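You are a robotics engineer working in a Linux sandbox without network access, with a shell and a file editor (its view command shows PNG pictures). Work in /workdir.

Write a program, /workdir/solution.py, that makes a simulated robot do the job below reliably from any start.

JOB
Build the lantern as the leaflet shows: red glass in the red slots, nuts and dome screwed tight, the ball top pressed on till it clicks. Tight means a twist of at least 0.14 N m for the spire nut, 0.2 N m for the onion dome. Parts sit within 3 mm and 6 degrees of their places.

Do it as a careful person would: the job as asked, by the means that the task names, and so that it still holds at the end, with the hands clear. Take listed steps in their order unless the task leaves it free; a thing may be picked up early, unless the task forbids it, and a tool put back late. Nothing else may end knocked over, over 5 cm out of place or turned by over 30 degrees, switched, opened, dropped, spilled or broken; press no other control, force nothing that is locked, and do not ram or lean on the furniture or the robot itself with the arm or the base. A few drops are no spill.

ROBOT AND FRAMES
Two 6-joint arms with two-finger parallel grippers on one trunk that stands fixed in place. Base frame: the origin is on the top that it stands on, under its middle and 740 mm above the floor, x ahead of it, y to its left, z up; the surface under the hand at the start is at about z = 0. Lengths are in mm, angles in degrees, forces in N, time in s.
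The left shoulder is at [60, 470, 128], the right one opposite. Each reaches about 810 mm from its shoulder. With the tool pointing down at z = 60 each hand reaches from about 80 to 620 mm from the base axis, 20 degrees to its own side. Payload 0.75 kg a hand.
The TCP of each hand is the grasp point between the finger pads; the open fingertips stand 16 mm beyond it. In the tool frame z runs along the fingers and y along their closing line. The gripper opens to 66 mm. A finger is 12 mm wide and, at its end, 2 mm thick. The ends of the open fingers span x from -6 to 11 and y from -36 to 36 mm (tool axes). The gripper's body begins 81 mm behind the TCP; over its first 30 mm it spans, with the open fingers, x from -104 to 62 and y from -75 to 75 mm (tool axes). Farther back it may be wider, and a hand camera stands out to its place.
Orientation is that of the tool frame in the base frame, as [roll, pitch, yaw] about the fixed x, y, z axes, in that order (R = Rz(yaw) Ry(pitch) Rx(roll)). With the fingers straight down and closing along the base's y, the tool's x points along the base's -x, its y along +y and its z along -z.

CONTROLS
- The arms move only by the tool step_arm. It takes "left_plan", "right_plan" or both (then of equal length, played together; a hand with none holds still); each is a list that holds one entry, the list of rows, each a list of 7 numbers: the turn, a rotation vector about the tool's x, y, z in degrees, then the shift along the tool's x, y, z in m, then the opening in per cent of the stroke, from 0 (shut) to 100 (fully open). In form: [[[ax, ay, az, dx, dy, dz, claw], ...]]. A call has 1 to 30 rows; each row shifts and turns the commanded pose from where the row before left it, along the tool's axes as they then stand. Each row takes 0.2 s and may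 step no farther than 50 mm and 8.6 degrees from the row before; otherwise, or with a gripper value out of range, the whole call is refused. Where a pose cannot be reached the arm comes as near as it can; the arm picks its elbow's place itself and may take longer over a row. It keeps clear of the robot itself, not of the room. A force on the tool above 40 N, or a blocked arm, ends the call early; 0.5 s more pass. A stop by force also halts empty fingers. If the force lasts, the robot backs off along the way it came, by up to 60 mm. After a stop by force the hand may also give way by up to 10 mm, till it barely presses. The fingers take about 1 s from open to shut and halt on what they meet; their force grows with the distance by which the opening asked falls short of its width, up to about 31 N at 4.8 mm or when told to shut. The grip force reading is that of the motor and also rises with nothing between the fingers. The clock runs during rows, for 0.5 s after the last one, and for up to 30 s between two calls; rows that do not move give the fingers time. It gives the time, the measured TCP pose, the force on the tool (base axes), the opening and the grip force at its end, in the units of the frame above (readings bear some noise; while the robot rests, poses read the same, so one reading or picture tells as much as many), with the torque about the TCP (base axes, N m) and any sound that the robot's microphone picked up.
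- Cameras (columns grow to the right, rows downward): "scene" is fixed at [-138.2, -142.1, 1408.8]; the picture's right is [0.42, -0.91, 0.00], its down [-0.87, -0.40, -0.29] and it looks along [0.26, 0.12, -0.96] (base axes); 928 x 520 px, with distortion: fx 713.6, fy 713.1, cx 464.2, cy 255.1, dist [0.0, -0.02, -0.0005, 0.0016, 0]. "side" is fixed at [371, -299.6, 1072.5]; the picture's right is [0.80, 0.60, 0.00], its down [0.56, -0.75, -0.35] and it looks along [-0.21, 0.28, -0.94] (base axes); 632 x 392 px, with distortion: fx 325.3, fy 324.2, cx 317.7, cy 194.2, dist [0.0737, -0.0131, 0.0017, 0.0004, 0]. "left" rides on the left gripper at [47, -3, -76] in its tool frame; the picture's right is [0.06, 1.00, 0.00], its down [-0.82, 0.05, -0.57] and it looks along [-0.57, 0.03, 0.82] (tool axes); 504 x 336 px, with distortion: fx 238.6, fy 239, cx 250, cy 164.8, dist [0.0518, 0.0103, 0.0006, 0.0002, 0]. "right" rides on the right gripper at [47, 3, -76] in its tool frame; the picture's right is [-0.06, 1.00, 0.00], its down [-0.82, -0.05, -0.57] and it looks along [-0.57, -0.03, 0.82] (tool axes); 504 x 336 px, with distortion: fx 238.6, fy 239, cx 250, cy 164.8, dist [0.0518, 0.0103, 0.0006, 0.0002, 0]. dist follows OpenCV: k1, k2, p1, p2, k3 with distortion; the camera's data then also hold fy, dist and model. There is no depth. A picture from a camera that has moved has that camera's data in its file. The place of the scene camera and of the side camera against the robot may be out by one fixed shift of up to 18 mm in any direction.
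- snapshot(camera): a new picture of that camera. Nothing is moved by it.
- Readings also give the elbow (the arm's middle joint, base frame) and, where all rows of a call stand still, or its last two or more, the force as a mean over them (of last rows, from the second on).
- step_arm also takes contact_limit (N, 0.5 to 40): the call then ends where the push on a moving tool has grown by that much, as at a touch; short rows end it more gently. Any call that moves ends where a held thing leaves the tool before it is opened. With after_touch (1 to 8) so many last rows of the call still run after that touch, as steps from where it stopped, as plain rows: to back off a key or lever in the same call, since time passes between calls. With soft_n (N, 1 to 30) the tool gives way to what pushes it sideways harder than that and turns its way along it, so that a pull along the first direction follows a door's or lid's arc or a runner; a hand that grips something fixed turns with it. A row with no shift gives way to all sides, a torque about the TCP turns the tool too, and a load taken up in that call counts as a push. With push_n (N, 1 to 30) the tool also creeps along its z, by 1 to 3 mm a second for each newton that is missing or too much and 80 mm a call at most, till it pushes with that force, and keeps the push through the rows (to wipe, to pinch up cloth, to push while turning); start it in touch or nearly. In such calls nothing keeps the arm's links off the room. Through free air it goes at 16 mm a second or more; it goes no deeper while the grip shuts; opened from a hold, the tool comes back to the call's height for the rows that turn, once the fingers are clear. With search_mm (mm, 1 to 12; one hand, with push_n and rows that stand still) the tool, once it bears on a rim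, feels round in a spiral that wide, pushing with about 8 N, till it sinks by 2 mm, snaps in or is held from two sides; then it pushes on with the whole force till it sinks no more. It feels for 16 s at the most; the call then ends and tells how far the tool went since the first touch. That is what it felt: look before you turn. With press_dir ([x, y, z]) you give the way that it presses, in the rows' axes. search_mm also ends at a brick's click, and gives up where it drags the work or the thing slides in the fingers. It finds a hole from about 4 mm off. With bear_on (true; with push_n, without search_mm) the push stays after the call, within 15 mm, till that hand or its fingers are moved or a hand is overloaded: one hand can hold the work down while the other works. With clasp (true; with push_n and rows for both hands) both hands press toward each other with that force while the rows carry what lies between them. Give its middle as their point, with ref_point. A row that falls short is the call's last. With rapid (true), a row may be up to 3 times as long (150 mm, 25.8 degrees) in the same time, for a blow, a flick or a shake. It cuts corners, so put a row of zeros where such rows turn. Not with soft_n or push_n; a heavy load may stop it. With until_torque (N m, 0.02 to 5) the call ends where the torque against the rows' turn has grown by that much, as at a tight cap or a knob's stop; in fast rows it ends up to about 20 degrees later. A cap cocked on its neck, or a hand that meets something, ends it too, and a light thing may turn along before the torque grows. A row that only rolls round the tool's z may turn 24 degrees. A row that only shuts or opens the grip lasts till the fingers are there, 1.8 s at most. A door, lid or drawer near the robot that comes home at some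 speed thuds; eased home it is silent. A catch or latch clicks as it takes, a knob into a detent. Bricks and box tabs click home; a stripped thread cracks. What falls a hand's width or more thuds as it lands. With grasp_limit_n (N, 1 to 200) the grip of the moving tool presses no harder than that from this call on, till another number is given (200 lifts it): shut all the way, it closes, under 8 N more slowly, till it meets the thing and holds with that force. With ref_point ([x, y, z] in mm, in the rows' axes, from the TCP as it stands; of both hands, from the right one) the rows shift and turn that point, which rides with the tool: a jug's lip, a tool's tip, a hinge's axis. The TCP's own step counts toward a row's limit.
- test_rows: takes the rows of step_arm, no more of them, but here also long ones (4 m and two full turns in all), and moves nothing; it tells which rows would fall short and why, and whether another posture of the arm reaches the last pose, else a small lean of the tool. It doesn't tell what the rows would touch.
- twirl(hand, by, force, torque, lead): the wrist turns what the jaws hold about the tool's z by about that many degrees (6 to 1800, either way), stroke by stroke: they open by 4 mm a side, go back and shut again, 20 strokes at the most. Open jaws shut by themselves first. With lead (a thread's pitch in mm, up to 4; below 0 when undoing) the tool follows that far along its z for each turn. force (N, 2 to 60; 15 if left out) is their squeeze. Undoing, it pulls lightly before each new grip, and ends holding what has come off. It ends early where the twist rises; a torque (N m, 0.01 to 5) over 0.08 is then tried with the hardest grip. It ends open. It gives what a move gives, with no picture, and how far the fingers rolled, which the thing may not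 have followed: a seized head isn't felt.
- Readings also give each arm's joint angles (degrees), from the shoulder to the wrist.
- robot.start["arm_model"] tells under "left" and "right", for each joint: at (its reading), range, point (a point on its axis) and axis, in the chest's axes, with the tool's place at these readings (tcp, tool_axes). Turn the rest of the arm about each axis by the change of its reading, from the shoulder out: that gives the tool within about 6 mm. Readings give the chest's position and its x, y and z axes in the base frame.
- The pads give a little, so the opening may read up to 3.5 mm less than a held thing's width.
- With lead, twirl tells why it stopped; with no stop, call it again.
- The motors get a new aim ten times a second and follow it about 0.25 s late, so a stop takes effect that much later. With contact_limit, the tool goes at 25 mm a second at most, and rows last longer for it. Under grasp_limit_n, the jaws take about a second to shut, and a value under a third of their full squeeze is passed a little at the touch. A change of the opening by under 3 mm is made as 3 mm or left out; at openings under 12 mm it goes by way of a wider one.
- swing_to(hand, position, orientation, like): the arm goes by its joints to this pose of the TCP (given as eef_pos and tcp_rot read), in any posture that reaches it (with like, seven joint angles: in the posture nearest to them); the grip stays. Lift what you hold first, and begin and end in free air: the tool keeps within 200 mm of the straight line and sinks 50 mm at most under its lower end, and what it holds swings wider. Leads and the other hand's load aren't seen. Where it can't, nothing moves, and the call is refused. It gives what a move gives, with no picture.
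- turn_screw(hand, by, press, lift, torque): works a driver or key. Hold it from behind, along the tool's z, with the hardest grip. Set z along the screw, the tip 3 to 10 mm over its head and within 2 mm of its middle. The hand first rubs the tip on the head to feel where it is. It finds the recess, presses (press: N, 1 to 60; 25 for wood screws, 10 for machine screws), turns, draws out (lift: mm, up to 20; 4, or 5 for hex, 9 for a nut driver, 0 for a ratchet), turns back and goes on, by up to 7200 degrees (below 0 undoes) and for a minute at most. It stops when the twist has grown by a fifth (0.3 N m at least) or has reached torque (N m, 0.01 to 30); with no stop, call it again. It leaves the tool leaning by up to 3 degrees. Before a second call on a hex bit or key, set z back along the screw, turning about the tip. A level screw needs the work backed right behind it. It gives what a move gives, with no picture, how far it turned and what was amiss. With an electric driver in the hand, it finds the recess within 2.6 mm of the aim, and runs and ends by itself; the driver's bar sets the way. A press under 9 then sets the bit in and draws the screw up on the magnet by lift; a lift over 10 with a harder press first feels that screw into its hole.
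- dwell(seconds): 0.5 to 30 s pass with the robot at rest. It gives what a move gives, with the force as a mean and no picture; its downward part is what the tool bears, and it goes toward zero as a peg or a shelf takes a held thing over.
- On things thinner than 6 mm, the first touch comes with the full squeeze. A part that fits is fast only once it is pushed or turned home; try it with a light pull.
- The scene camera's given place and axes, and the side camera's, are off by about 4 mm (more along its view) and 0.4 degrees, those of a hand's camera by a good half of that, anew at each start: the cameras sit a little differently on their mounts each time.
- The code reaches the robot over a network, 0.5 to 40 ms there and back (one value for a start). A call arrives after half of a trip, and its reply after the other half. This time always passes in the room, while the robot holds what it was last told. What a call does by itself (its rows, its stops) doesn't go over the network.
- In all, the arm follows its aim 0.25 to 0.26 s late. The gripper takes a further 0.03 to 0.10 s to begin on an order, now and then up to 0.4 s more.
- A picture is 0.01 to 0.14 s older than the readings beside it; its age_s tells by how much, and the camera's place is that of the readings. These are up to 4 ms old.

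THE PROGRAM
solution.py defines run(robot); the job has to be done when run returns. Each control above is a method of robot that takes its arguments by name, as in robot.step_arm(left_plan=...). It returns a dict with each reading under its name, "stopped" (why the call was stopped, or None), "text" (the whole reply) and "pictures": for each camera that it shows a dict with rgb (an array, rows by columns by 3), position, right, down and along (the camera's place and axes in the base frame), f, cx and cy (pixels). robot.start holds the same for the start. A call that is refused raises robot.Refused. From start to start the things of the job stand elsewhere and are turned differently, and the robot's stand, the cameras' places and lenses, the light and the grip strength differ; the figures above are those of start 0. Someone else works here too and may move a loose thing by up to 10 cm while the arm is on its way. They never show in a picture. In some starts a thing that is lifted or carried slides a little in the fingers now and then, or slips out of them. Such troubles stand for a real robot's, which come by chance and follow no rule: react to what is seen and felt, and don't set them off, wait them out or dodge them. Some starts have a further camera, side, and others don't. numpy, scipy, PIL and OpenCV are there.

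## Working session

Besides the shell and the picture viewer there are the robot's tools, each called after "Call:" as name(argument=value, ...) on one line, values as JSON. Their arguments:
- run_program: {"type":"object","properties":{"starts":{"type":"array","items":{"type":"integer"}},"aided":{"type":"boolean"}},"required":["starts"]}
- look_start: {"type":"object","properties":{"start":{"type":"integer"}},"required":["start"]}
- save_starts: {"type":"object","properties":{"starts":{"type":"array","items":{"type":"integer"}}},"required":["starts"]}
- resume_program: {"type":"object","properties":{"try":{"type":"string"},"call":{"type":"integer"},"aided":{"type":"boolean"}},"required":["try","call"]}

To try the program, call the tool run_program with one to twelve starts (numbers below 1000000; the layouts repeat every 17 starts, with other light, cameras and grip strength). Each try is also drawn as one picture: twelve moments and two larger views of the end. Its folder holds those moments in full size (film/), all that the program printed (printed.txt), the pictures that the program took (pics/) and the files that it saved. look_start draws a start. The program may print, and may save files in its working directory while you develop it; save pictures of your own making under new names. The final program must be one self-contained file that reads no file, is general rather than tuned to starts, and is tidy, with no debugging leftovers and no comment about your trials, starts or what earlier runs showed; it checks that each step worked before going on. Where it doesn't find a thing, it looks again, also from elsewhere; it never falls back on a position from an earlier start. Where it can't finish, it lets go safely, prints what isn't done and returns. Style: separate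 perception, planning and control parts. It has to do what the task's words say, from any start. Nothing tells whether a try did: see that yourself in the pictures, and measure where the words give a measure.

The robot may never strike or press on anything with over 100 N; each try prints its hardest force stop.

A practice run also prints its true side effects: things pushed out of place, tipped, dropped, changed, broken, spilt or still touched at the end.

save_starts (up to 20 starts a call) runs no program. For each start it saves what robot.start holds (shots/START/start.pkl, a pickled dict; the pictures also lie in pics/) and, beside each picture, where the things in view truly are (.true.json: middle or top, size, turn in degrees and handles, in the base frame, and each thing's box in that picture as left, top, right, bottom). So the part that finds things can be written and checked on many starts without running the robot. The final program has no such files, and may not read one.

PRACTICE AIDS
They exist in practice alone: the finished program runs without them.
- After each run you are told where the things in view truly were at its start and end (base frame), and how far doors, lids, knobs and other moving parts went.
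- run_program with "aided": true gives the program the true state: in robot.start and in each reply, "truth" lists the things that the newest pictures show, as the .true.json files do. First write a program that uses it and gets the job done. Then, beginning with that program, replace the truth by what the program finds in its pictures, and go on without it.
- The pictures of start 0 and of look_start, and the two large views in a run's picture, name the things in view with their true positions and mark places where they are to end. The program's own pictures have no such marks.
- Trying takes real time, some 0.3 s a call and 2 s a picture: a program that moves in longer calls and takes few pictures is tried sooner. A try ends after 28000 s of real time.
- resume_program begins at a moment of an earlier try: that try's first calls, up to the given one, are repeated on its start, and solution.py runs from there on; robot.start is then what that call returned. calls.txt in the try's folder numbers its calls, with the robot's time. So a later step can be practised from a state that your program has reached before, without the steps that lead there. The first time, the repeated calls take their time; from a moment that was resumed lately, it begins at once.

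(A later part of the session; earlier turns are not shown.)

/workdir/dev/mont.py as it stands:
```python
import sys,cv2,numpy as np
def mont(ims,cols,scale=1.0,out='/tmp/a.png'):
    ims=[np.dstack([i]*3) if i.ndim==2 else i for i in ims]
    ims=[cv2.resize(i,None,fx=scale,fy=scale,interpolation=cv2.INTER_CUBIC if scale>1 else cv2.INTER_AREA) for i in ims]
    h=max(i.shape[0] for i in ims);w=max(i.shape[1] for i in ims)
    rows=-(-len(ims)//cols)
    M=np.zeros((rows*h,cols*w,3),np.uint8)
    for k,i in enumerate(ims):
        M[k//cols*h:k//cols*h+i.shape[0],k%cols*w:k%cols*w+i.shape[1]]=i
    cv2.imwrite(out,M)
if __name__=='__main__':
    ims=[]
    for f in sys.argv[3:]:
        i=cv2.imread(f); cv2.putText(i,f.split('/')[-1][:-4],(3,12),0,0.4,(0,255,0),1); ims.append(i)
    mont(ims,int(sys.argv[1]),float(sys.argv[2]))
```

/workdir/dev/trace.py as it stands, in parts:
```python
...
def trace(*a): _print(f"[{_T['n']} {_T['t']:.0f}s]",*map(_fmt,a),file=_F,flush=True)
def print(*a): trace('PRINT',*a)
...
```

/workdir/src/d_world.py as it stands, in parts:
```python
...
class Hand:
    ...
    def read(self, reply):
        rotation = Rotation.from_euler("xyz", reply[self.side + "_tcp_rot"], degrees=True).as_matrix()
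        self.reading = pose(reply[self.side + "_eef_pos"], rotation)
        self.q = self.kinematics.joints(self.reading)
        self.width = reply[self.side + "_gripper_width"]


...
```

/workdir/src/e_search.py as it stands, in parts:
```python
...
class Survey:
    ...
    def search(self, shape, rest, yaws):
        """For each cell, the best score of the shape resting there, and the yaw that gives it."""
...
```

View /tmp/a.png

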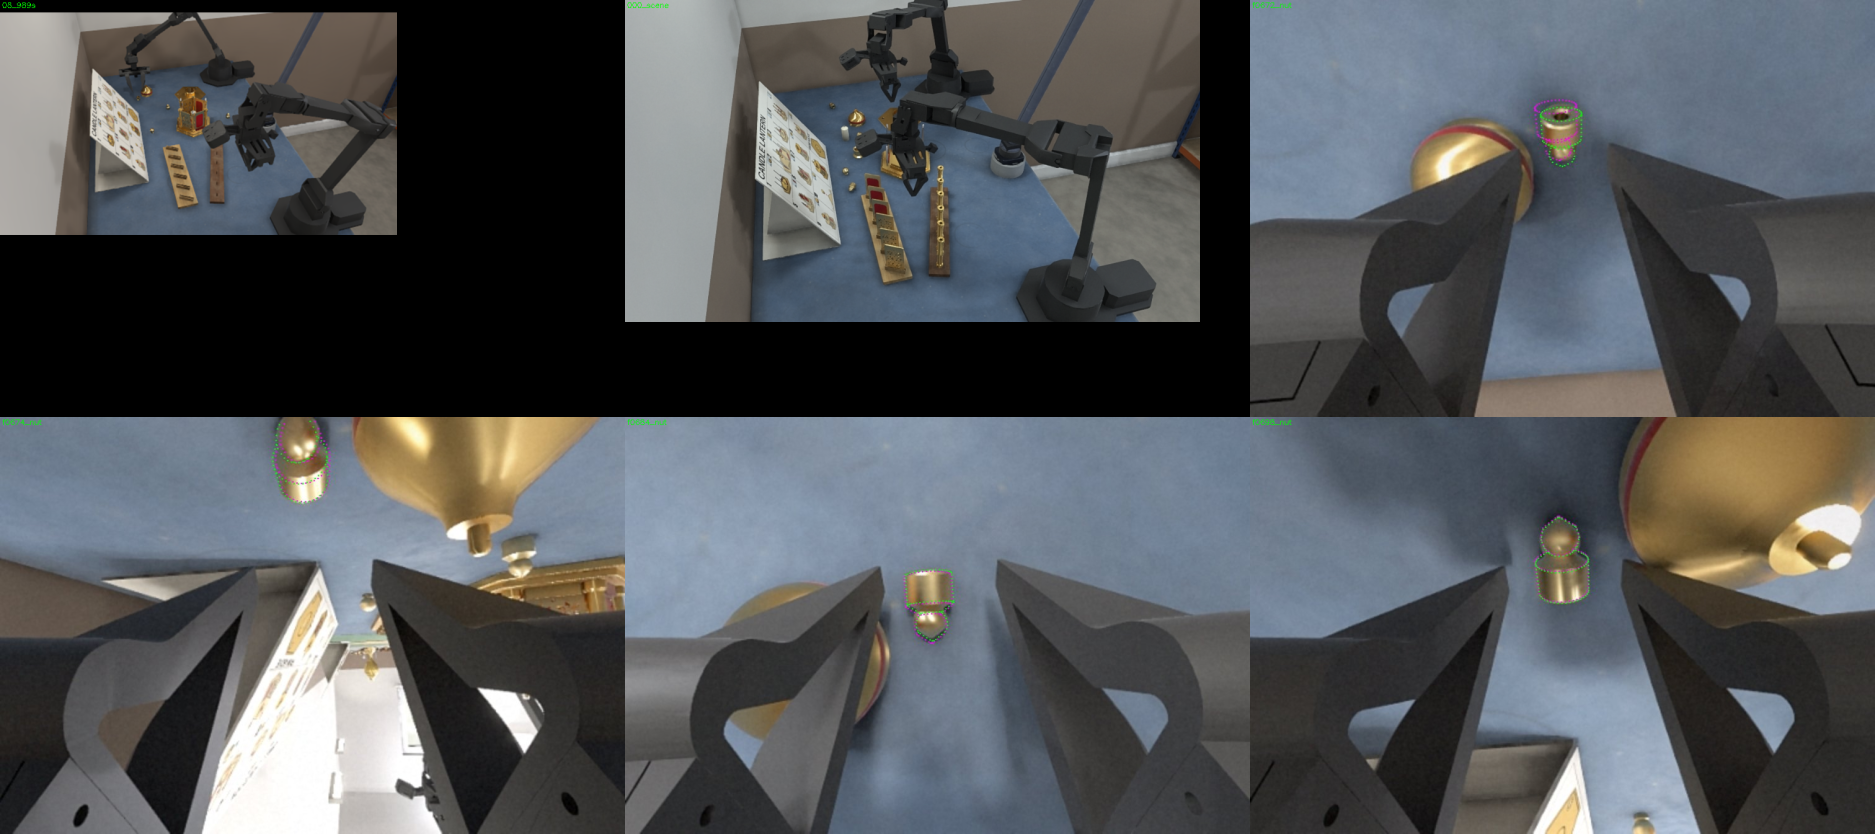

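```bash
cd /workdir && export OMP_NUM_THREADS=1 OPENBLAS_NUM_THREADS=1 && python3 - <<'EOF'
import glob,re
for f in sorted(glob.glob('/workdir/runs/02[05]_start*/trace.txt')):
    L=open(f).read().split('\n'); cur=None; out=[]
    for l in L:
        m=re.search(r'move nut \w+ \S+ tilt (\S+)',l)
        if m: cur=round(float(m.group(1)))
        elif 'move ' in l: cur=None
        m=re.search(r'\] held .*\[(.*?)\]',l)
        if m and cur and 40<abs(cur)<59: v=list(map(float,m.group(1).split())); out.append((l[1:l.index(' ')],cur,round(v[0],1),round(v[2],1),round(v[4],1))); cur=None
    print(f[14:25],out)
EOF
cd runs; python3 ../dev/mont.py 3 0.6 025_start39/f0561_nut.jpg 025_start39/f0569_nut.jpg 025_start39/f0581_nut.jpg 025_start43/f0485_panel*.jpg 025_start43/film/08*.png;  awk -F'[][ ]' '$2>=478 && $2<=605' 025_start43/trace.txt | cut -c1-190 | grep -v "settle\|fit [0-9]* \(base\|roof\)\|CHECKP\|PRINT T"
```

```text
020_start17 [('612', -42, -0.8, -0.2, 0.8)]
020_start18 [('660', -58, 0.0, 0.5, -1.0), ('683', -58, -0.5, -0.1, -0.9), ('726', -58, -0.4, 0.4, -1.7)]
020_start19 [('520', -52, -1.5, 0.9, -1.2), ('540', -46, -0.4, 0.6, 0.5), ('586', -52, -0.2, 0.7, -0.0)]
020_start22 [('564', -58, 0.2, -0.2, -1.1), ('608', -58, 0.1, -0.1, -0.5), ('632', -42, -0.2, -0.1, 0.2)]
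020_start23 [('514', -42, -0.1, 0.6, 0.0), ('560', -58, -0.6, -0.7, -1.7), ('811', -58, -0.4, 1.0, -0.9)]
020_start24 [('503', 52, 0.9, -0.0, -2.7), ('652', -58, 0.7, -0.3, -0.7)]
020_start25 [('549', -42, 0.0, 0.4, 0.4), ('568', 52, -0.8, -1.0, -2.0), ('589', -52, -0.9, -0.6, -0.7)]
020_start26 [('507', -58, -1.0, -1.0, -0.8), ('533', -42, -0.5, -0.2, 0.4)]
020_start27 [('554', 52, -4.2, -0.6, 12.8), ('740', -58, -0.8, -0.3, -1.2)]
020_start28 [('552', -58, 0.2, -0.2, -1.2), ('572', -42, 0.3, 0.5, 0.1), ('745', -58, 0.0, -0.2, -1.1)]
020_start29 [('522', -52, -0.5, 0.2, -1.4), ('567', -58, -0.4, 0.5, -0.5), ('586', 52, 0.8, -0.9, -2.4)]
020_start30 []
025_start31 [('185', 42, -2.2, -1.8, 13.1), ('208', 46, 0.0, 0.6, 0.0), ('620', 52, -0.0, 0.3, -2.4)]
025_start32 [('159', 52, -0.2, 0.2, -0.5), ('530', 52, -0.3, 0.3, -0.8), ('555', 42, 0.2, 0.2, 0.1)]
025_start33 [('156', 52, -0.6, 0.2, -0.6), ('576', 52, -0.0, -0.2, -3.0)]
025_start34 [('179', 58, -6.5, -0.6, 15.5), ('570', 52, 0.8, 0.1, -2.6), ('596', 58, -0.6, 0.6, -0.9)]
025_start35 [('618', 42, -1.8, -3.8, 12.6), ('641', 58, 0.2, 0.6, -0.7), ('754', 58, 0.5, 0.3, -0.4)]
025_start36 []
025_start37 [('158', 46, -0.4, 0.0, -0.5), ('550', 52, -0.8, 0.4, -0.9), ('591', 42, 0.3, 1.4, 0.2)]
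025_start38 [('599', 58, -0.5, 0.6, -1.4), ('649', 52, -0.1, -0.4, -1.1), ('674', 46, -0.5, -0.5, 0.0)]
025_start39 [('569', 52, -1.9, -0.9, 12.3), ('622', 46, -2.3, -3.1, 12.9), ('647', 42, -0.3, 0.1, 0.4)]
025_start40 [('157', 42, -0.7, -0.4, 0.2), ('595', 52, -1.5, 1.8, 12.0), ('621', 58, -0.8, 0.7, -1.4)]
025_start41 [('201', 46, -1.9, -1.4, 12.8), ('613', 46, -0.0, 0.7, -0.8), ('634', 58, 1.4, -1.2, -1.5)]
025_start43 [('205', 42, -0.0, 0.4, -0.0)]
[479 654s] sink 4.00 reached 5.19 [ 1.19 -0.33  1.19 -0.16 -0.21 -0.3 ] [-3.2, 6.4, 1.5]
[480 655s] sink -2.00 reached 0.98 [ 1.15  0.1   2.98 -0.25 -0.26 -0.34] [2.1, -6.9, 5.2]
[483 657s] fit 483 panel match 0.82 n 84 cost 5.24 d [ 0.47  0.62 -1.33 -1.38  0.19 -0.06]
[483 657s] placed panel [ 0.44  0.58 -1.26 -1.36  0.19 -0.06]
[483 657s] DONE 12 panel [230.77  -4.34  62.15] TRUE pierced brass panel [236.0, -7.0, 63.0] yaw -151.0 tilt 2 z [16.0, 110.0]
[483 657s] move panel left 2.97 tilt 0.00 grip 83 2.40 9 direct True [151.19  41.97  16.13]
[485 662s] fit 485 panel rack match 0.58 n 417 cost 0.81 d [-2.31  1.27 -0.07 -0.01 -0.01  0.43] LOOSE
[485 662s] fit 485 panel None
[485 662s] TROUBLE the panel is not where it was [296.17 380.56  59.65] ['take', 'observe_loose'] TRUE red glass panel [299.0, 190.0, 69.0] yaw -29.0 tilt 8 z [22.0, 115.0]
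[490 668s] fit 488 panel rack match 0.50 n 506 cost 1.58 d [ 1.06 -0.59 -0.17 -0.06 -0.1   0.78]
[490 668s] fit 490 panel rack match 0.35 n 587 cost 10.78 d [ 3.26 -0.27  0.93  0.07  0.1  -0.52]
[496 675s] fit 492 column rack match 0.98 n 134 cost 0.66 d [ 0.12  0.17  0.03  0.   -0.03  0.18]
[496 675s] fit 494 column rack match 0.99 n 162 cost 1.61 d [-0.17  0.55  0.11  0.08 -0.02  0.05]
[496 675s] fit 496 column rack match 0.76 n 89 cost 1.11 d [ 0.32  0.2   0.2   0.   -0.02 -0.1 ]
[496 675s] big panel rack 0.75 [302.7  209.13]
[496 675s] fit 492 panel rack match 0.79 n 275 cost 1.11 d [-1.15  1.73  0.18  0.03  0.04 -1.67]
[496 675s] fit 496 panel rack match 0.54 n 436 cost 23.36 d [-0.94 -0.81  1.42 -0.03 -0.13 -0.23]
[496 675s] fit 494 panel rack match 0.71 n 261 cost 12.62 d [-0.35  1.17  0.03  0.16 -0.08 -0.28]
[500 681s] fit 498 panel match 0.46 n 78 cost 8.61 d [ 2.66 -0.85 -0.17  2.29  0.44  0.59]
[500 681s] fit 500 panel match 0.07 n 87 cost 3.62 d [ 1.14  0.69 -2.35 -0.06 -0.72  0.21]
[506 690s] fit 502 column rack match 0.77 n 169 cost 1.67 d [ 0.24 -0.07 -0.49  0.05 -0.08  0.13]
[506 690s] fit 504 column rack match 1.00 n 102 cost 2.38 d [-0.42 -0.53 -0.4  -0.    0.09 -0.15]
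[506 690s] fit 502 panel rack match 0.87 n 152 cost 0.32 d [-0.19  0.09  0.   -0.07  0.05  0.04]
[506 690s] fit 504 panel rack match 0.70 n 97 cost 3.16 d [-0.25  0.58  0.59  0.08 -0.04 -0.12]
[506 690s] fit 506 panel rack match 0.78 n 118 cost 1.50 d [-2.04 -4.98  0.06  0.    0.08  0.98] LOOSE
[506 690s] hunt panel 288.39 [279.29 314.66  16.34] [-0.07 -0.98  0.16]
[512 704s] fit 508 panel match 0.81 n 66 cost 22.58 d [ 6.63  0.63 -3.86  1.44 -0.27  0.76]
[512 704s] fit 510 panel match 0.45 n 76 cost 7.78 d [ 0.35 -1.59  0.21 -3.08 -0.59  1.06]
[512 704s] fit 512 panel match 0.60 n 92 cost 4.95 d [ 0.27  0.4  -0.45 -0.23  0.14  1.75]
[512 704s] HUNTED panel 630.20 match 0.60 shares [None, None, None] [285.48 279.76  13.74] tilt 87.23 head -89.05 TRUE red glass panel [299.0, 190.0, 69.0] yaw -29.0 tilt 8 z [22.0, 115.0]
[512 704s] PRINT no arm can bring this panel to that place
[512 704s] move panel left 2.75 tilt 0.00 grip 83 2.40 9 direct True [150.82  41.53  16.08]
[514 722s] fit 514 panel rack match 0.57 n 351 cost 4.85 d [ 2.58  6.   -0.53  0.06 -0.   -1.15] LOOSE
[514 722s] fit 514 panel match 0.50 n 72 cost 4.42 d [ 2.37 -0.78 -0.09 -1.05  0.03  0.23]
[517 725s] fit 517 panel rack match 0.72 n 219 cost 0.68 d [ 0.07 -0.07  0.17 -0.13 -0.02  0.05]
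[517 725s] fit 517 panel match 0.40 n 93 cost 1.02 d [ 0.68  0.12  0.06  0.17  0.23 -0.03]
[520 728s] gripped panel 0.00 23.70 [2.4, -3.1, 6.9]
[520 728s] TROUBLE the panel is not between the left fingers [294.81 333.35  59.63] ['take'] TRUE red glass panel [299.0, 190.0, 69.0] yaw -29.0 tilt 8 z [22.0, 115.0]
[526 736s] fit 524 panel rack match 0.65 n 511 cost 5.24 d [-0.22 -1.09  1.   -0.15  0.47  0.33]
[526 736s] fit 526 panel rack match 0.54 n 503 cost 15.57 d [ 3.38 -1.38  0.69  0.06  0.45  0.13]
[530 742s] fit 528 panel match 0.46 n 84 cost 15.93 d [-1.17  4.53 -2.02 -2.22 -1.11 -0.88]
[530 742s] fit 530 panel match 0.10 n 100 cost 2.98 d [ 1.6  -1.21 -1.14 -0.05 -0.    0.44]
[536 748s] fit 532 column rack match 0.98 n 121 cost 0.10 d [-0.1  -0.02 -0.07 -0.01  0.01  0.07]
[536 748s] fit 534 column rack match 0.99 n 130 cost 0.34 d [-0.21  0.12  0.09  0.02  0.    0.06]
[536 748s] fit 532 panel rack match 0.81 n 268 cost 0.41 d [-2.99  0.62 -0.04  0.05  0.03 -0.24] LOOSE
[536 748s] fit 534 panel rack match 0.60 n 275 cost 2.86 d [-0.7  -0.42  0.23  0.07 -0.01  0.09]
[536 748s] fit 536 panel rack match 0.55 n 458 cost 2.33 d [-2.23 -4.27  0.38 -0.18  0.19  0.97] LOOSE
[536 748s] hunt panel 470.69 [259.7  219.65  89.45] [ 0.93 -0.18  0.32]
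[542 764s] fit 538 panel None
[542 764s] fit 540 panel match 0.72 n 103 cost 8.17 d [-1.37 -0.1   0.54 -0.03  4.46 -4.68]
[542 764s] fit 542 panel match 0.59 n 40 cost 18.84 d [-2.42 -1.7   0.5   0.76  1.14 -0.19]
[542 764s] HUNTED panel 2172.82 match 0.59 shares [0.84, 0.87, 0.89] [245.64 179.91  21.3 ] tilt 80.31 head 146.43 TRUE red glass panel [250.0, 180.0, 27.0] yaw 60.0 tilt 88 z [22.0, 31.0]
[542 764s] move panel left 6.49 tilt 90.00 grip 44 44.60 5 direct False [230.   0. 150.]
[544 770s] fit 544 panel match 0.62 n 123 cost 0.93 d [-3.43  0.85 -0.31  0.25  1.36  0.32] LOOSE
[547 773s] fit 547 panel match 0.54 n 114 cost 9.73 d [ 0.24 -0.05 -0.54  0.46 -2.65 -0.4 ]
[554 779s] gripped panel 42.50 31.70 [0.3, 4.8, 17.5]
[555 780s] lifted 42.50 [289.1  158.67  45.49]
[557 785s] fit 557 panel match 0.26 n 117 cost 5.42 d [ 0.58 -1.21  0.97  0.44 -0.3  -0.03]
[557 785s] offered [230.14  -1.47 150.58] [-0. -0.  1.] [-45.22  50.51  65.14 -86.29 100.41 -64.64]
[557 785s] move panel right 4.40 tilt 20.00 grip 83 2.40 9 direct True [150.79  41.29  16.05]
[559 790s] fit 559 panel match 0.69 n 86 cost 21.07 d [  4.31 -19.96  -1.51  -3.95  -2.59  -8.27] LOOSE
[562 792s] fit 562 panel match 0.58 n 138 cost 9.48 d [ 1.64  0.77 -0.4   0.86 -0.13 -1.09]
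[567 797s] REPLY step_arm stopped in row 1 (left hand): the held thing left the tool; the commanded pose is now the measured one
[568 798s] gripped panel 1.30 30.60 [0.5, 0.4, 3.9]
[571 804s] lifted 1.30 [216.7  -15.64 143.21]
[575 810s] fit 575 panel match 0.78 n 104 cost 17.09 d [ 1.38 -0.86 -1.55 -0.41  0.03  0.44]
[575 810s] held 1.30 [ 1.28 -0.77 -1.38 -0.35  0.01  0.33]
[578 813s] fit 578 panel match 0.81 n 64 cost 0.58 d [ 0.16  0.15 -0.37  0.03 -0.11 -0.04]
[578 813s] held 1.30 [ 1.43 -0.69 -1.71 -0.33 -0.1   0.3 ]
[586 819s] sink 4.00 reached 7.64 [-4.85  0.99  3.64 -0.15 -0.01  0.2 ] [-6.5, -1.5, 14.2]
[587 820s] sink 0.00 reached 7.60 [-5.55  5.39  7.6   0.77 -0.2   0.37] [-6.2, -0.3, 12.1]
[589 828s] watcher [-127.47  145.11  102.78] [-0.01 -1.   -0.  ]
[591 829s] fit 591 panel match 0.85 n 76 cost 6.53 d [ 4.2  -0.01 -8.83 -0.13 -4.47  0.12] LOOSE
[592 829s] fit 592 panel match 0.78 n 78 cost 13.61 d [-1.32 -0.86  2.25 -0.65  0.27  0.38]
[592 829s] held 1.30 [ 4.15 -1.73 -8.49 -1.02 -4.27  0.76]
[599 835s] sink 4.00 reached 5.94 [-0.16 -0.5   1.94 -0.09 -0.42  0.01] [1.2, 2.6, 6.5]
[600 836s] sink -2.00 reached 0.22 [-0.42 -0.49  2.22 -0.08 -0.52  0.04] [0.2, 2.4, 6.1]
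[603 839s] fit 603 panel match 0.89 n 72 cost 6.87 d [-0.02 -0.82 -0.41  1.7  -0.33  0.2 ]
[603 839s] placed panel [-0.03 -0.78 -0.38  1.67 -0.32  0.18]
[603 839s] DONE 13 panel [149.06  41.65  62.65] TRUE red glass panel [154.0, 40.0, 63.0] yaw 89.0 tilt 2 z [16.0, 110.0]
[603 839s] PRINT no arm can bring this panel to that place
[603 839s] PRINT Stopped: no panel can be brought to its place.
[605 863s] PRINT Not fitted: panel, roof, dome, ball, nut, nut, nut
[605 863s] real 1103.91 cpu 158.04 MB 251
```

View /tmp/a.png

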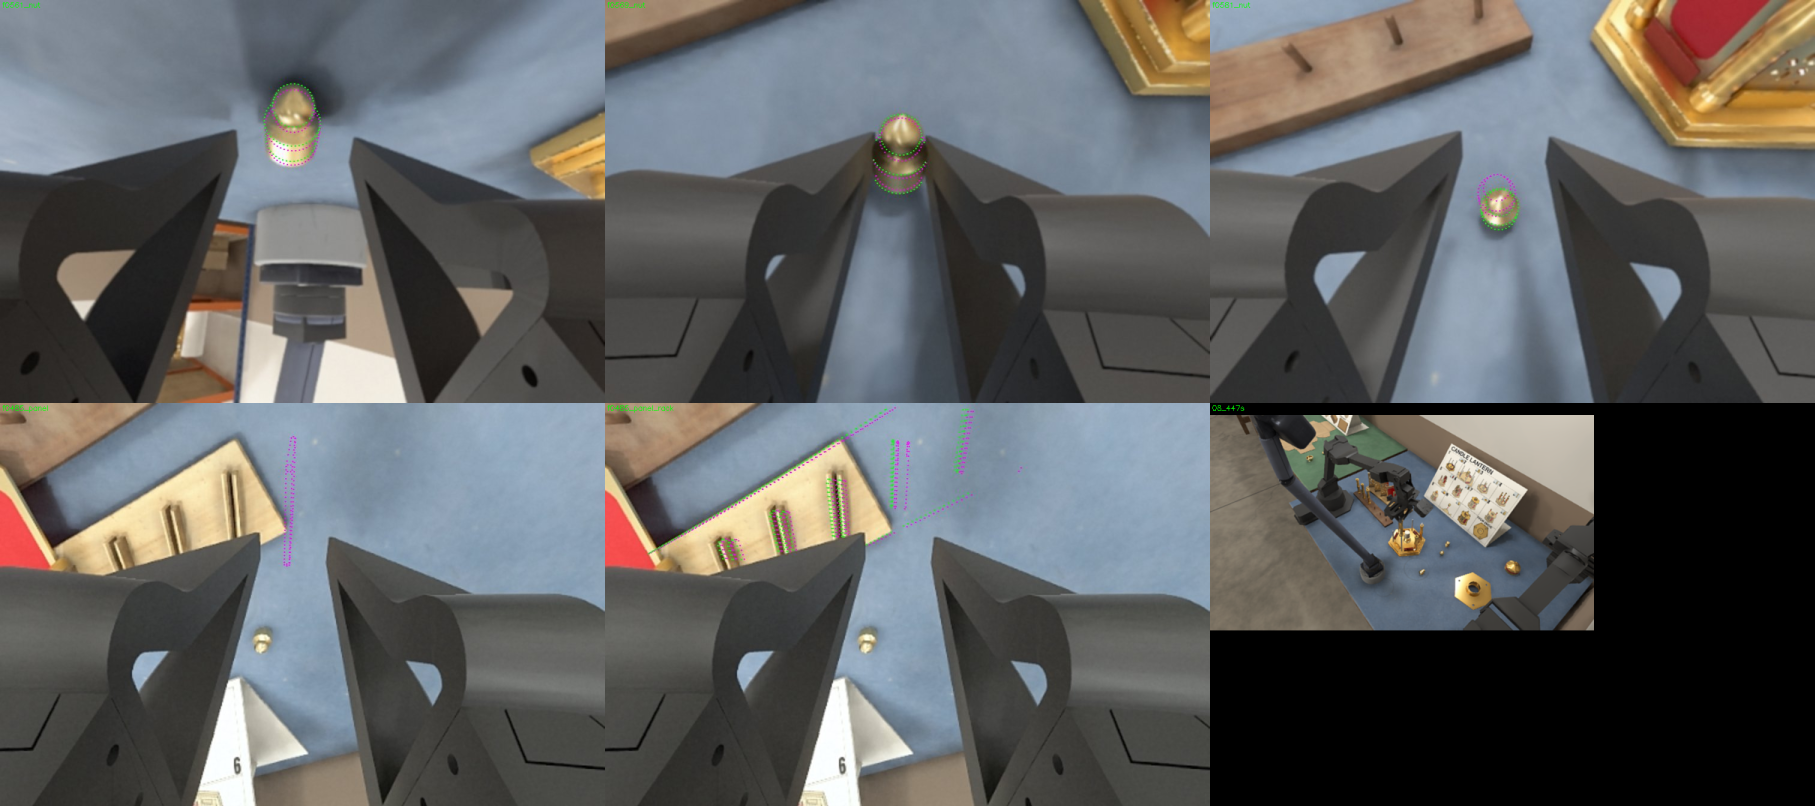

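```bash
cd /workdir && wc -l src/*.py && ls dev && ls | head -50
```

```text
   255 src/a_geometry.py
   129 src/b_parts.py
   192 src/c_tracker.py
   254 src/d_world.py
   309 src/e_search.py
   398 src/f_planner.py
   210 src/g_control.py
   293 src/h_lookout.py
   247 src/i_handling.py
   119 src/j_fastening.py
   202 src/z_job.py
  2608 total
an1.py
an2.py
ba0.py
build.py
drop.py
ed.py
fake.py
final.py
kin0.py
lib.py
mkresume.py
mont.py
names.py
plansim.py
state.py
t1.py
t10.py
t11.py
t12.py
t13.py
t14.py
t15.py
t16.py
t17.py
t18.py
t19.py
t2.py
t20.py
t21.py
t22.py
t23.py
t24.py
t25.py
t26.py
t27.py
t28.py
t29.py
t3.py
t30.py
t31.py
t32.py
t33.py
t34.py
t35.py
t36.py
t37.py
t38.py
t39.py
t4.py
t40.py
t41.py
t42.py
t43.py
t44.py
t45.py
t46.py
t47.py
t48.py
t49.py
t5.py
t50.py
t51.py
t52.py
t53.py
t6.py
t7.py
t8.py
t9.py
top.py
top2.py
tr.sh
trace.py
x1.py
x2.py
x3.py
x4.py
x5.py
x6.py
x7.py
xc.py
zoom.py
dev
pics
runs
shots
solution.py
src
start0
```

```bash
cd /workdir && cat src/z_job.py
```

```text
# ======================================================================================
# The job
# ======================================================================================

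class Job:
    """The steps of the leaflet, and what to do when one of them goes wrong."""

    TRIES = 12

    def __init__(self, robot):
        self.lookout = Lookout(robot)
        self.world = self.lookout.world
        self.handler = Handler(self.lookout)
        self.fastener = Fastener(self.handler)
        self.base, self.leaflet = self.world.add(BASE), self.world.add(LEAFLET)
        self.racks = [self.world.add(COLUMN_RACK), self.world.add(PANEL_RACK)]
        for rack, kind, yaw, entry, sigmas in zip(self.racks, (COLUMN, PANEL), (0, 60), (PEG, 10),
                                                  ((1, 1, 0.2, 0.5, 0.5, 0), (1, 0.5, 0.3, 2.5, 0.3, 1))):
            for k in range(6):
                part = self.world.add(kind)
                self.world.put(part, rack, rack_place(k, yaw), sigmas)
                part.place = Place(rack, part.rest, entry)
        for kind in (ROOF, SOCKET, CANDLE, DOME, BALL, NUT, NUT, NUT):
            self.world.add(kind)
        self.red_slots, self.red_panels = [], []

    def parts(self, kind):
        return [thing for thing in self.world.things if thing.kind is kind]

    def survey(self):
        """Calibrates the hands on the base, finds everything and tells the colours."""
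        lookout, world = self.lookout, self.world
        views, close = lookout.find_first(self.base, self.leaflet)
        world.far_wall, world.right_wall, world.left_edge = table_edges(world, views)
        self.red_slots = red_slots(world, close, self.base)
        lookout.find(lookout.discover(views + close))
        self.red_panels = red_panels(world, views + close, self.parts(PANEL))
        trace_survey(self)

    def steps(self):
        """The leaflet's steps: like parts, and the places that they go to."""
        base, (roof,), (dome,) = self.base, self.parts(ROOF), self.parts(DOME)
        rods = [Place(base, rod_place(k, PLATE_TOP), (SHORT_ROD if k % 2 else LONG_ROD) - PLATE_TOP) for k in range(6)]
        slots = [Place(base, slot_place(k), SLOT_TOP - PLATE_TOP, polar(12, 60 * k + 30)) for k in range(6)]
        return [
            (self.parts(SOCKET), [Place(base, planar(0, 0, 0, PLATE_TOP), 6)]),
            (self.parts(CANDLE), [Place(base, planar(0, 0, 0, PLATE_TOP + 11), 17)]),
            (self.parts(COLUMN), rods),
            (self.red_panels, [slots[k] for k in self.red_slots]),
            ([p for p in self.parts(PANEL) if p not in self.red_panels], [slots[k] for k in range(6) if k not in self.red_slots]),
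            ([roof], [Place(base, planar(0, 0, 0, COLUMN_TOP), LONG_ROD - COLUMN_TOP)]),
            (self.parts(NUT), [Place(base, rod_place(k, ROOF_TOP), LONG_ROD - ROOF_TOP, stop=5.2) for k in (0, 2, 4)]),
            ([dome], [Place(roof, planar(0, 0, 0, DOME_SEAT), NECK_TOP - DOME_SEAT, stop=2.3)]),
            (self.parts(BALL), [Place(dome, planar(0, 0, 0, SHOULDER), SPIKE_TOP - SHOULDER, stop=1.3)]),
        ]

    def build(self):
        steps = self.steps()
        nuts, rods = next(step for step in steps if step[0][0].kind is NUT)
        for parts, places in steps:
            if parts[0].kind is COLUMN:
                self.stand_up([nut for nut in nuts if np.linalg.norm(self.world.relative(nut, self.base)[:2, 3]) < 150], rods[0])
            if parts[0].kind is ROOF:
                self.stand_up(nuts, rods[0])
            self.fit_all(parts, places)

    def stand_up(self, nuts, goal):
        """Stands nuts up before the lantern takes the room for it; those that can't be reached yet have to wait."""
        for nut in nuts:
            try:
                self.work_on(nut, goal, [], lambda: not nut.lost and is_upright(self.world.pose(nut)))
            except NoRoute as failure:
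                print(failure)

    def fit_all(self, parts, places):
        """Fits like parts to like places, first those that are far from the nearer arm; the others serve as stations."""
        def distance(T, hand):
            return np.linalg.norm(T[:3, 3] - hand.kinematics.shoulder)

        near, far = sorted(self.world.hands.values(), key=lambda hand: sum(distance(self.world.pose(p), hand) for p in parts))
        free = sorted(places, key=lambda place: -distance(place.pose(self.world), near))
        while free:
            loose = sorted((part for part in parts if not part.fitted), key=lambda part: distance(self.world.pose(part), far))
            held = [part for part in loose if isinstance(part.parent, Hand)]
            for goal, part in itertools.product(free, held or loose):
                try:
                    self.work_on(part, goal, [place for place in free if place is not goal], lambda: part.fitted)
                except NoRoute as failure:
                    print(failure)
                    if part.place not in free:
                        continue
                    part.fitted = True
                free.remove(part.place)
                trace_done(self, part)
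                break
            else:
                raise DeadEnd(f"no {parts[0].kind.name} can be brought to its place")

    def plan(self, part, goal, others):
        move = plan_next(self.world, part, goal, others)
        if move is None:
            raise NoRoute(f"no arm can bring this {part.kind.name} to that place")
        trace("move", part.kind.name, move.hand.side, move.cost, "tilt", np.arctan2(np.hypot(*move.hold[:2, 2]), -move.hold[2, 2]) / RAD, "grip", move.grip.height, move.grip.width, move.grip.beyond, "direct", move.place is goal, (self.world.pose(move.place.host) @ move.seat)[:3, 3])
        return move

    def work_on(self, part, goal, others, done):
        """Moves a part on towards its goal till done() holds, recovering from what goes wrong."""
        move, source, trouble = None, part.place, None
        for _ in range(self.TRIES):
            try:
                if trouble:
                    self.recover(part, move, source, trouble)
                trouble = None
                if done():
                    return
                if part.place is not goal and (part.place or not isinstance(part.parent, Hand)):
                    move, source = self.plan(part, goal, others), part.place
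                self.carry_out(part, move, goal)
            except Failure as failure:
                print(f"Trouble: {failure}.")
                trace_trouble(self, part, failure)
                trouble = failure
        raise DeadEnd(f"the {part.kind.name} can't be fitted")

    def carry_out(self, part, move, goal):
        """Does what is left to do of a move."""
        handler = self.handler
        arm = self.lookout.use(handler.arm_of(move.hand))
        if part.place is not move.place:
            if part.parent is not arm.hand:
                handler.take(arm, part, move)
            if move.place.holder:
                handler.offer(arm, part, move)
                return
            handler.insert(arm, part, move)
            handler.note_placed(part, move)
            if not move.place.stop:
                handler.let_go(arm, part)
                handler.check_placed(arm, part)
        if move.place.stop:
            self.fastener.fasten(arm, part, move)
        part.fitted = move.place is goal

    def recover(self, part, move, source, failure):
        """Draws the hand back and finds out where things are; a part may have stayed on or fallen onto one of its places."""
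        arm, foot = self.handler.arm_of(move.hand), self.world.pose(part)[:3, 3]
        missing = failure.thing if isinstance(failure, Missing) else None
        in_hand = isinstance(part.parent, Hand)
        held = in_hand and self.handler.holds(self.handler.arm_of(part.parent), part.grip)
        near = [place for place in (move.place, source)
                if place and place.host and np.hypot(*(place.pose(self.world)[:2, 3] - foot[:2])) < 25]
        if arm.opening == 0 and not (held and part.parent is arm.hand):
            arm.release(move.grip)
        arm.rise(max([HOVER] + [place.pose(self.world)[2, 3] + place.entry + 25 - foot[2] for place in near if held]))
        if not held and (in_hand or missing is part):
            self.find_part(part, near)
        elif missing not in (None, part) and not self.lookout.confirm(missing):
            self.lookout.find([self.world.lose(missing)])
        self.lookout.find()

    def find_part(self, part, places):
        """Looks for a part on some places, whose rack may have been moved, and then on the table."""
        world, lookout, last = self.world, self.lookout, self.world.pose(part)
        for place in places:
            world.lose(part)
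            root = next(thing for thing in lineage(place.host) if thing.parent is None)
            moved = root is not self.base and not lookout.confirm(root)
            views = None if moved else lookout.views_of(part.kind.shape, place.pose(world))
            world.put(part, place.host, lifted(place.rest, place.stop / 2), (1, 1, 2, 1, 1, 0.5))
            if moved:
                lookout.find([world.lose(root)])
            if lookout.confirm(part, views):
                part.place = place
                return
        world.put(part, None, last, np.zeros(6))
        lookout.find([world.lose(part)])

    def clear_hands(self):
        """Sets down whatever is still held, and parks the arms."""
        for arm in self.lookout.arms:
            for part in self.world.children(arm.hand):
                self.handler.set_down(self.lookout.use(arm), part)
            if arm.opening == 0:
                arm.release(PANEL.grip)
                arm.rise(HOVER)
        for arm in self.lookout.arms:
            self.lookout.park(arm)

    def undone(self):
        return [thing.kind.name for thing in self.world.things if thing.kind.grip and not thing.fitted]


def run(robot):
    job = Job(robot)
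    for stage in ((job.survey, job.build), (job.clear_hands,)):
        try:
            for step in stage:
                step()
        except (Failure, DeadEnd, robot.Refused) as failure:
            print(f"Stopped: {failure}.")
    print("Not fitted: " + ", ".join(job.undone()) if job.undone() else "The lantern is built.")
```

```bash
cd /workdir && cat src/i_handling.py
```

```text
# ======================================================================================
# Skills: handling
# ======================================================================================

class Missing(Failure):
    """A thing is not where it was believed to be."""

    def __init__(self, thing, where):
        super().__init__(f"the {thing.kind.name} is not {where}")
        self.thing = thing


class Handler:
    """Takes parts and fits them, checking each stage."""

    def __init__(self, lookout):
        self.lookout, self.world = lookout, lookout.world
        self.watcher, self.watched_from = None, []

    def arm_of(self, hand):
        return next(arm for arm in self.lookout.arms if arm.hand is hand)

    def observe_host(self, view, host, without=()):
        """Measures the rack or the lantern that a part stands on or is to go on."""
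        for root in [thing for thing in self.world.things if thing.parent is None and thing in lineage(host)]:
            moves = [level_spread(self.world.pose(root), shift, yaw, 0, 0) for shift, yaw in ((0.15, 0.08), (3, 3))]
            tops = [t for t in self.world.present(without) if t.kind in (ROOF, DOME) and root in lineage(t)]
            for top in tops:
                self.world.loosen(top, (0.1, 0.1, 0, 0, 0, 0.05))
            matches = [self.lookout.observe(view, thing, *moves, mover=root) for thing in [root, *tops]]
            if root.kind is BASE and max(matches) < 0.35 and any(self.world.shows(view, t) for t in [root, *tops]):
                raise Missing(root, "where it was")

    def observe_loose(self, view, part):
        """Measures a part that is about to be taken."""
        self.observe_host(view, part.parent)
        T = self.world.pose(part)
        spreads = [level_spread(T, 0.7, 1.0, 0.1, 0.3)]
        if not isinstance(part.parent, Thing):
            spreads.append(level_spread(T, 5, 5, 3, 3) if part.parent else level_spread(T, 5, 12, 0.1, 0.3))
        if not self.lookout.observe(view, part, *spreads):
            raise Missing(part, "where it was")

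    @staticmethod
    def grip_spread(part, sigmas):
        """The covariance of a held part that may shift and turn about the grip, with sigmas in the tool's axes.

        The pads leave a flat part less freedom than a round one, and the roof can turn between them.
        """
        freedom = {PANEL: (1, 1, 1, 0.3, 0.6, 1), ROOF: (1, 1, 1, 1, 1, 6)}.get(part.kind, 1)
        about = adjoint(pose((0, 0, part.grip.height), part.rest[:3, :3].T))
        return about @ np.diag(np.square(np.multiply(sigmas, freedom))) @ about.T

    def attach(self, part, hand):
        """Notes a part as held: the fingers have centred it and lined it up."""
        T = self.world.relative(part, hand)
        grip_point, z, y = carry(T, (0, 0, part.grip.height)), unit(T[:3, 2] * (1, 0, 1)), np.array([0, 1.0, 0])
        lined_up = pose(grip_point * (1, 0, 1), np.array([np.cross(y, z), y, z]).T)
        yaw = heading(T[:3, 0] @ lined_up[:3, :3])
        T = lined_up @ planar(0, 0, yaw - wrap(yaw, 90) * (part.kind is PANEL), -part.grip.height)
        self.world.put(part, hand, T, np.zeros(6))
        self.world.loosen(part, self.grip_spread(part, (0.7, 0.3, 0.7, 0.5, 1.0, 0.3)))

    @staticmethod
    def holds(arm, grip):
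        return arm.opening == 0 and max(grip.width - 4, 0.3) < arm.hand.width < grip.width + min(3, 0.25 * grip.width)

    def check_width(self, arm, part):
        if not self.holds(arm, part.grip):
            raise Missing(part, f"in the {arm.side} hand")

    def take(self, arm, part, move):
        """Takes a part from where it rests, or from the other hand."""
        way = part.place.way(self.world) if part.place else [-35 * DOWN]
        pad = carry(inverse(move.hold), (0, 0, move.grip.height))
        arm.sounds = ""
        arm.hand.failed_grasps.append(self.world.pose(part) @ move.hold)
        arm.travel(lifted(self.world.pose(part) @ move.hold, HOVER), move.grip.opening)
        self.observe_loose(arm.view(), part)
        arm.settle(self.world.pose(part) @ move.hold, pad, (18, 8))
        self.observe_loose(arm.view(), part)
        if not arm.settle(self.world.pose(part) @ move.hold, pad, (4, 0.5), (1.0, 1.2, 2.0)):
            raise Failure(f"the {arm.side} hand doesn't get down to the {part.kind.name}")
        if carry(self.world.pose(part), (0, 0, move.grip.height))[2] < 4:
            arm.lower(lifted(self.world.pose(part) @ move.hold, -3), pad)
        arm.grip(0)
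        trace("gripped", part.kind.name, arm.hand.width, arm.reply[arm.side + "_grip_force"], arm.reply[arm.side + "_force"])
        if not self.holds(arm, move.grip):
            raise Missing(part, f"between the {arm.side} fingers")
        arm.hand.failed_grasps.pop()
        giver, old_grip, part.grip = part.parent, part.grip, move.grip
        self.attach(part, arm.hand)
        if isinstance(giver, Hand):
            self.withdraw(self.arm_of(giver), old_grip)
            self.lookout.use(arm)
        else:
            arm.shift(way)
        trace("lifted", arm.hand.width, self.world.pose(part)[:3, 3])
        self.check_width(arm, part)

    def offer(self, arm, part, move):
        """Holds a part upright in the air, for the other hand to take."""
        arm.travel(move.seat @ move.hold)
        self.check_width(arm, part)
        self.lookout.observe(arm.view(), part, *self.slides(part))
        trace("offered", self.world.pose(part)[:3, 3], self.world.pose(part)[:3, 2], arm.hand.q)
        part.place = move.place

    @staticmethod
    def withdraw(arm, grip):
        arm.release(grip)
        arm.shift([-HOVER * arm.tool[:3, 2]])

    def slides(self, part):
        """The covariances of a small and of a big slide of a held part."""
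        return [self.grip_spread(part, (0.4, 0.05, 0.7, 0.1, 1.2, 0.08)), self.grip_spread(part, (2.5, 0.1, 4, 0.3, 6, 0.4))]

    def check_held(self, arm, part, host):
        """Measures how a part sits in the fingers, and the host that it is to go on."""
        self.check_width(arm, part)
        slides = self.slides(part)
        if self.watcher:
            view, afresh = self.watcher.view(), self.grip_spread(part, (0.4, 0.4, 0.4, 0.8, 0.8, 0))
            self.observe_host(view, host)
            if self.lookout.observe(view, part, *[slide + afresh for slide in slides]):
                slides = []
        view = arm.view()
        self.observe_host(view, host)
        self.lookout.observe(view, part, *slides)
        trace("held", arm.hand.width, self.world.x[part.index])

    def watch(self, arm, place):
        """Has the other arm watch a part's entry, from a new side and across the way that the part can swing."""
        point, swing = carry(place.pose(self.world), (0, 0, place.entry + 8)), unit(np.cross(arm.tool[:3, 1], DOWN))
        unlike = [point + swing - DOWN, point - swing - DOWN, *self.watched_from]
        self.watcher = self.lookout.post_watcher(arm, point, place.entry + 25, unlike)
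        if self.watcher:
            self.watched_from.append(self.world.pose(self.watcher.hand.camera)[:3, 3])
        trace("watcher", self.watcher and self.watched_from[-1] - point, swing)

    def tool_for(self, arm, part, move, shift=(0, 0, 0)):
        """The tool pose that puts a held part on its seat, and the part's foot in the tool frame."""
        held = self.world.relative(part, arm.hand)
        return pose(shift) @ self.world.pose(move.place.host) @ move.seat @ inverse(held), held[:3, 3]

    def height_over(self, part, move):
        return (self.world.pose(part) - self.world.pose(move.place.host) @ move.seat)[2, 3]

    def align(self, arm, part, move, shift=(0, 0, 0)):
        """Holds a part just over the height where it starts to enter its place."""
        entry = move.place.entry
        arm.settle(*self.tool_for(arm, part, move, shift), [entry + 12])
        self.check_held(arm, part, move.place.host)
        arm.settle(*self.tool_for(arm, part, move, shift), (entry + 8.5, entry + 5.5, entry + 3),
                   (0.6, 2.5, 0.4 if part.kind is ROOF else 1.5))

    def sink(self, arm, part, move, height, shift=(0, 0, 0), speed=20.0):
        """Commands a held part down to a height over its seat and tells which it has reached."""
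        T, foot = self.tool_for(arm, part, move, shift)
        arm.lower(lifted(T, height), foot, speed)
        self.check_width(arm, part)
        trace("sink", height, "reached", self.height_over(part, move), arm.error(lifted(T, height), foot), arm.reply[arm.side + "_force"])
        return self.height_over(part, move)

    def bring(self, arm, part, move):
        """Carries a held part to its place and stops over it."""
        way = move.place.way(self.world)
        arm.travel(self.tool_for(arm, part, move, way[-1])[0], still=0)
        if len(way) > 1:
            arm.settle(*self.tool_for(arm, part, move, way[1]), (8, 4))
            self.check_held(arm, part, move.place.host)
            arm.settle(*self.tool_for(arm, part, move, way[1]), [2])

    def enter(self, arm, part, move, shift):
        """Lowers a held part onto its place; tells whether it went in rather than coming down on a rim."""
        entry, stop = move.place.entry, move.place.stop
        self.align(arm, part, move, shift)
        inside = max(entry - 4, 0.55 * entry + 0.45 * stop)
        height = self.sink(arm, part, move, entry - 6, shift)
        if inside < height < (entry - 1.5 if part.kind.is_long else np.inf):
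            height = self.sink(arm, part, move, entry - 10, shift)
        return height < inside

    def slide_home(self, arm, part, move):
        """Lowers a guided part to its stop, rocking it where it binds; tells whether it got there.

        Long parts fit loosely and settle the last bit by their weight.
        """
        stop, slack = move.place.stop, 0.4 * min(move.place.entry, 40) if part.kind.is_long else 1.5
        heights = np.arange(move.place.entry - 26, 4, -18)
        for radius in (1.5, 3.0):
            heights = heights[heights < self.height_over(part, move)]
            T, _ = self.tool_for(arm, part, move)
            if not len(heights) or arm.settle(T, np.zeros(3), heights):
                self.sink(arm, part, move, stop - (2 if part.kind.is_long else 4))
            if self.height_over(part, move) < stop + slack:
                return True
            middle = arm.command
            arm.play([pose(polar(radius, 60 * k)) @ middle for k in range(7)] + [middle])
            trace("rocked", radius, self.height_over(part, move))
        self.check_held(arm, part, move.place.host)
        return self.height_over(part, move) < stop + slack + 1

    def insert(self, arm, part, move):
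        """Puts a held part into its place and keeps hold of it; where it doesn't go in, it is lifted and aimed anew."""
        place, self.watcher, self.watched_from = move.place, None, []
        self.bring(arm, part, move)
        if place.host is None:
            self.align(arm, part, move)
            self.sink(arm, part, move, -2)
            return
        foot_unseen = abs(self.world.relative(part, arm.hand)[0, 3]) > 36
        for k, radius in enumerate((0, 0, 1.2, 1.2, 0, 1.8, 1.8, 2.4, 2.4)):
            if k % 3 == 1 or (k == 0 and foot_unseen):
                self.watch(arm, place)
            across = (-1) ** k * place.pose(self.world)[:3, 1] if part.kind is PANEL else polar(1, 137.5 * k)
            if self.enter(arm, part, move, radius * across) and self.slide_home(arm, part, move):
                return
            arm.rise(place.entry + 14 - self.height_over(part, move))
        raise Failure(f"the {part.kind.name} doesn't go into its place")

    def note_placed(self, part, move):
        place, rest = move.place, move.place.rest
        if is_upright(rest):
            rest = planar(*rest[:2, 3], heading(move.seat[:, 0]), rest[2, 3] + place.stop)
        self.world.put(part, place.host, rest, (1, 1, 1.5, 0.7, 0.7, 0.5) if place.host else level_spread(rest, 2.5, 8))
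        part.place = place

    def let_go(self, arm, part):
        arm.release(part.grip)
        arm.rise(HOVER)

    def set_down(self, arm, part):
        """Rests a held part on a free spot of the table and lets go of it."""
        T = plan_set_down(self.world, part, arm.hand)
        arm.travel(lifted(T, HOVER))
        arm.settle(T, np.zeros(3), (18, 8, 3, 0))
        self.world.put(part, None, self.world.pose(part), (2, 2, 2, 2, 2, 2))
        self.let_go(arm, part)

    def check_placed(self, arm, part):
        view = arm.view()
        self.observe_host(view, part.parent, [part])
        if not self.lookout.observe(view, part):
            raise Missing(part, "where it was put")
        trace("placed", part.kind.name, self.world.x[part.index])
```

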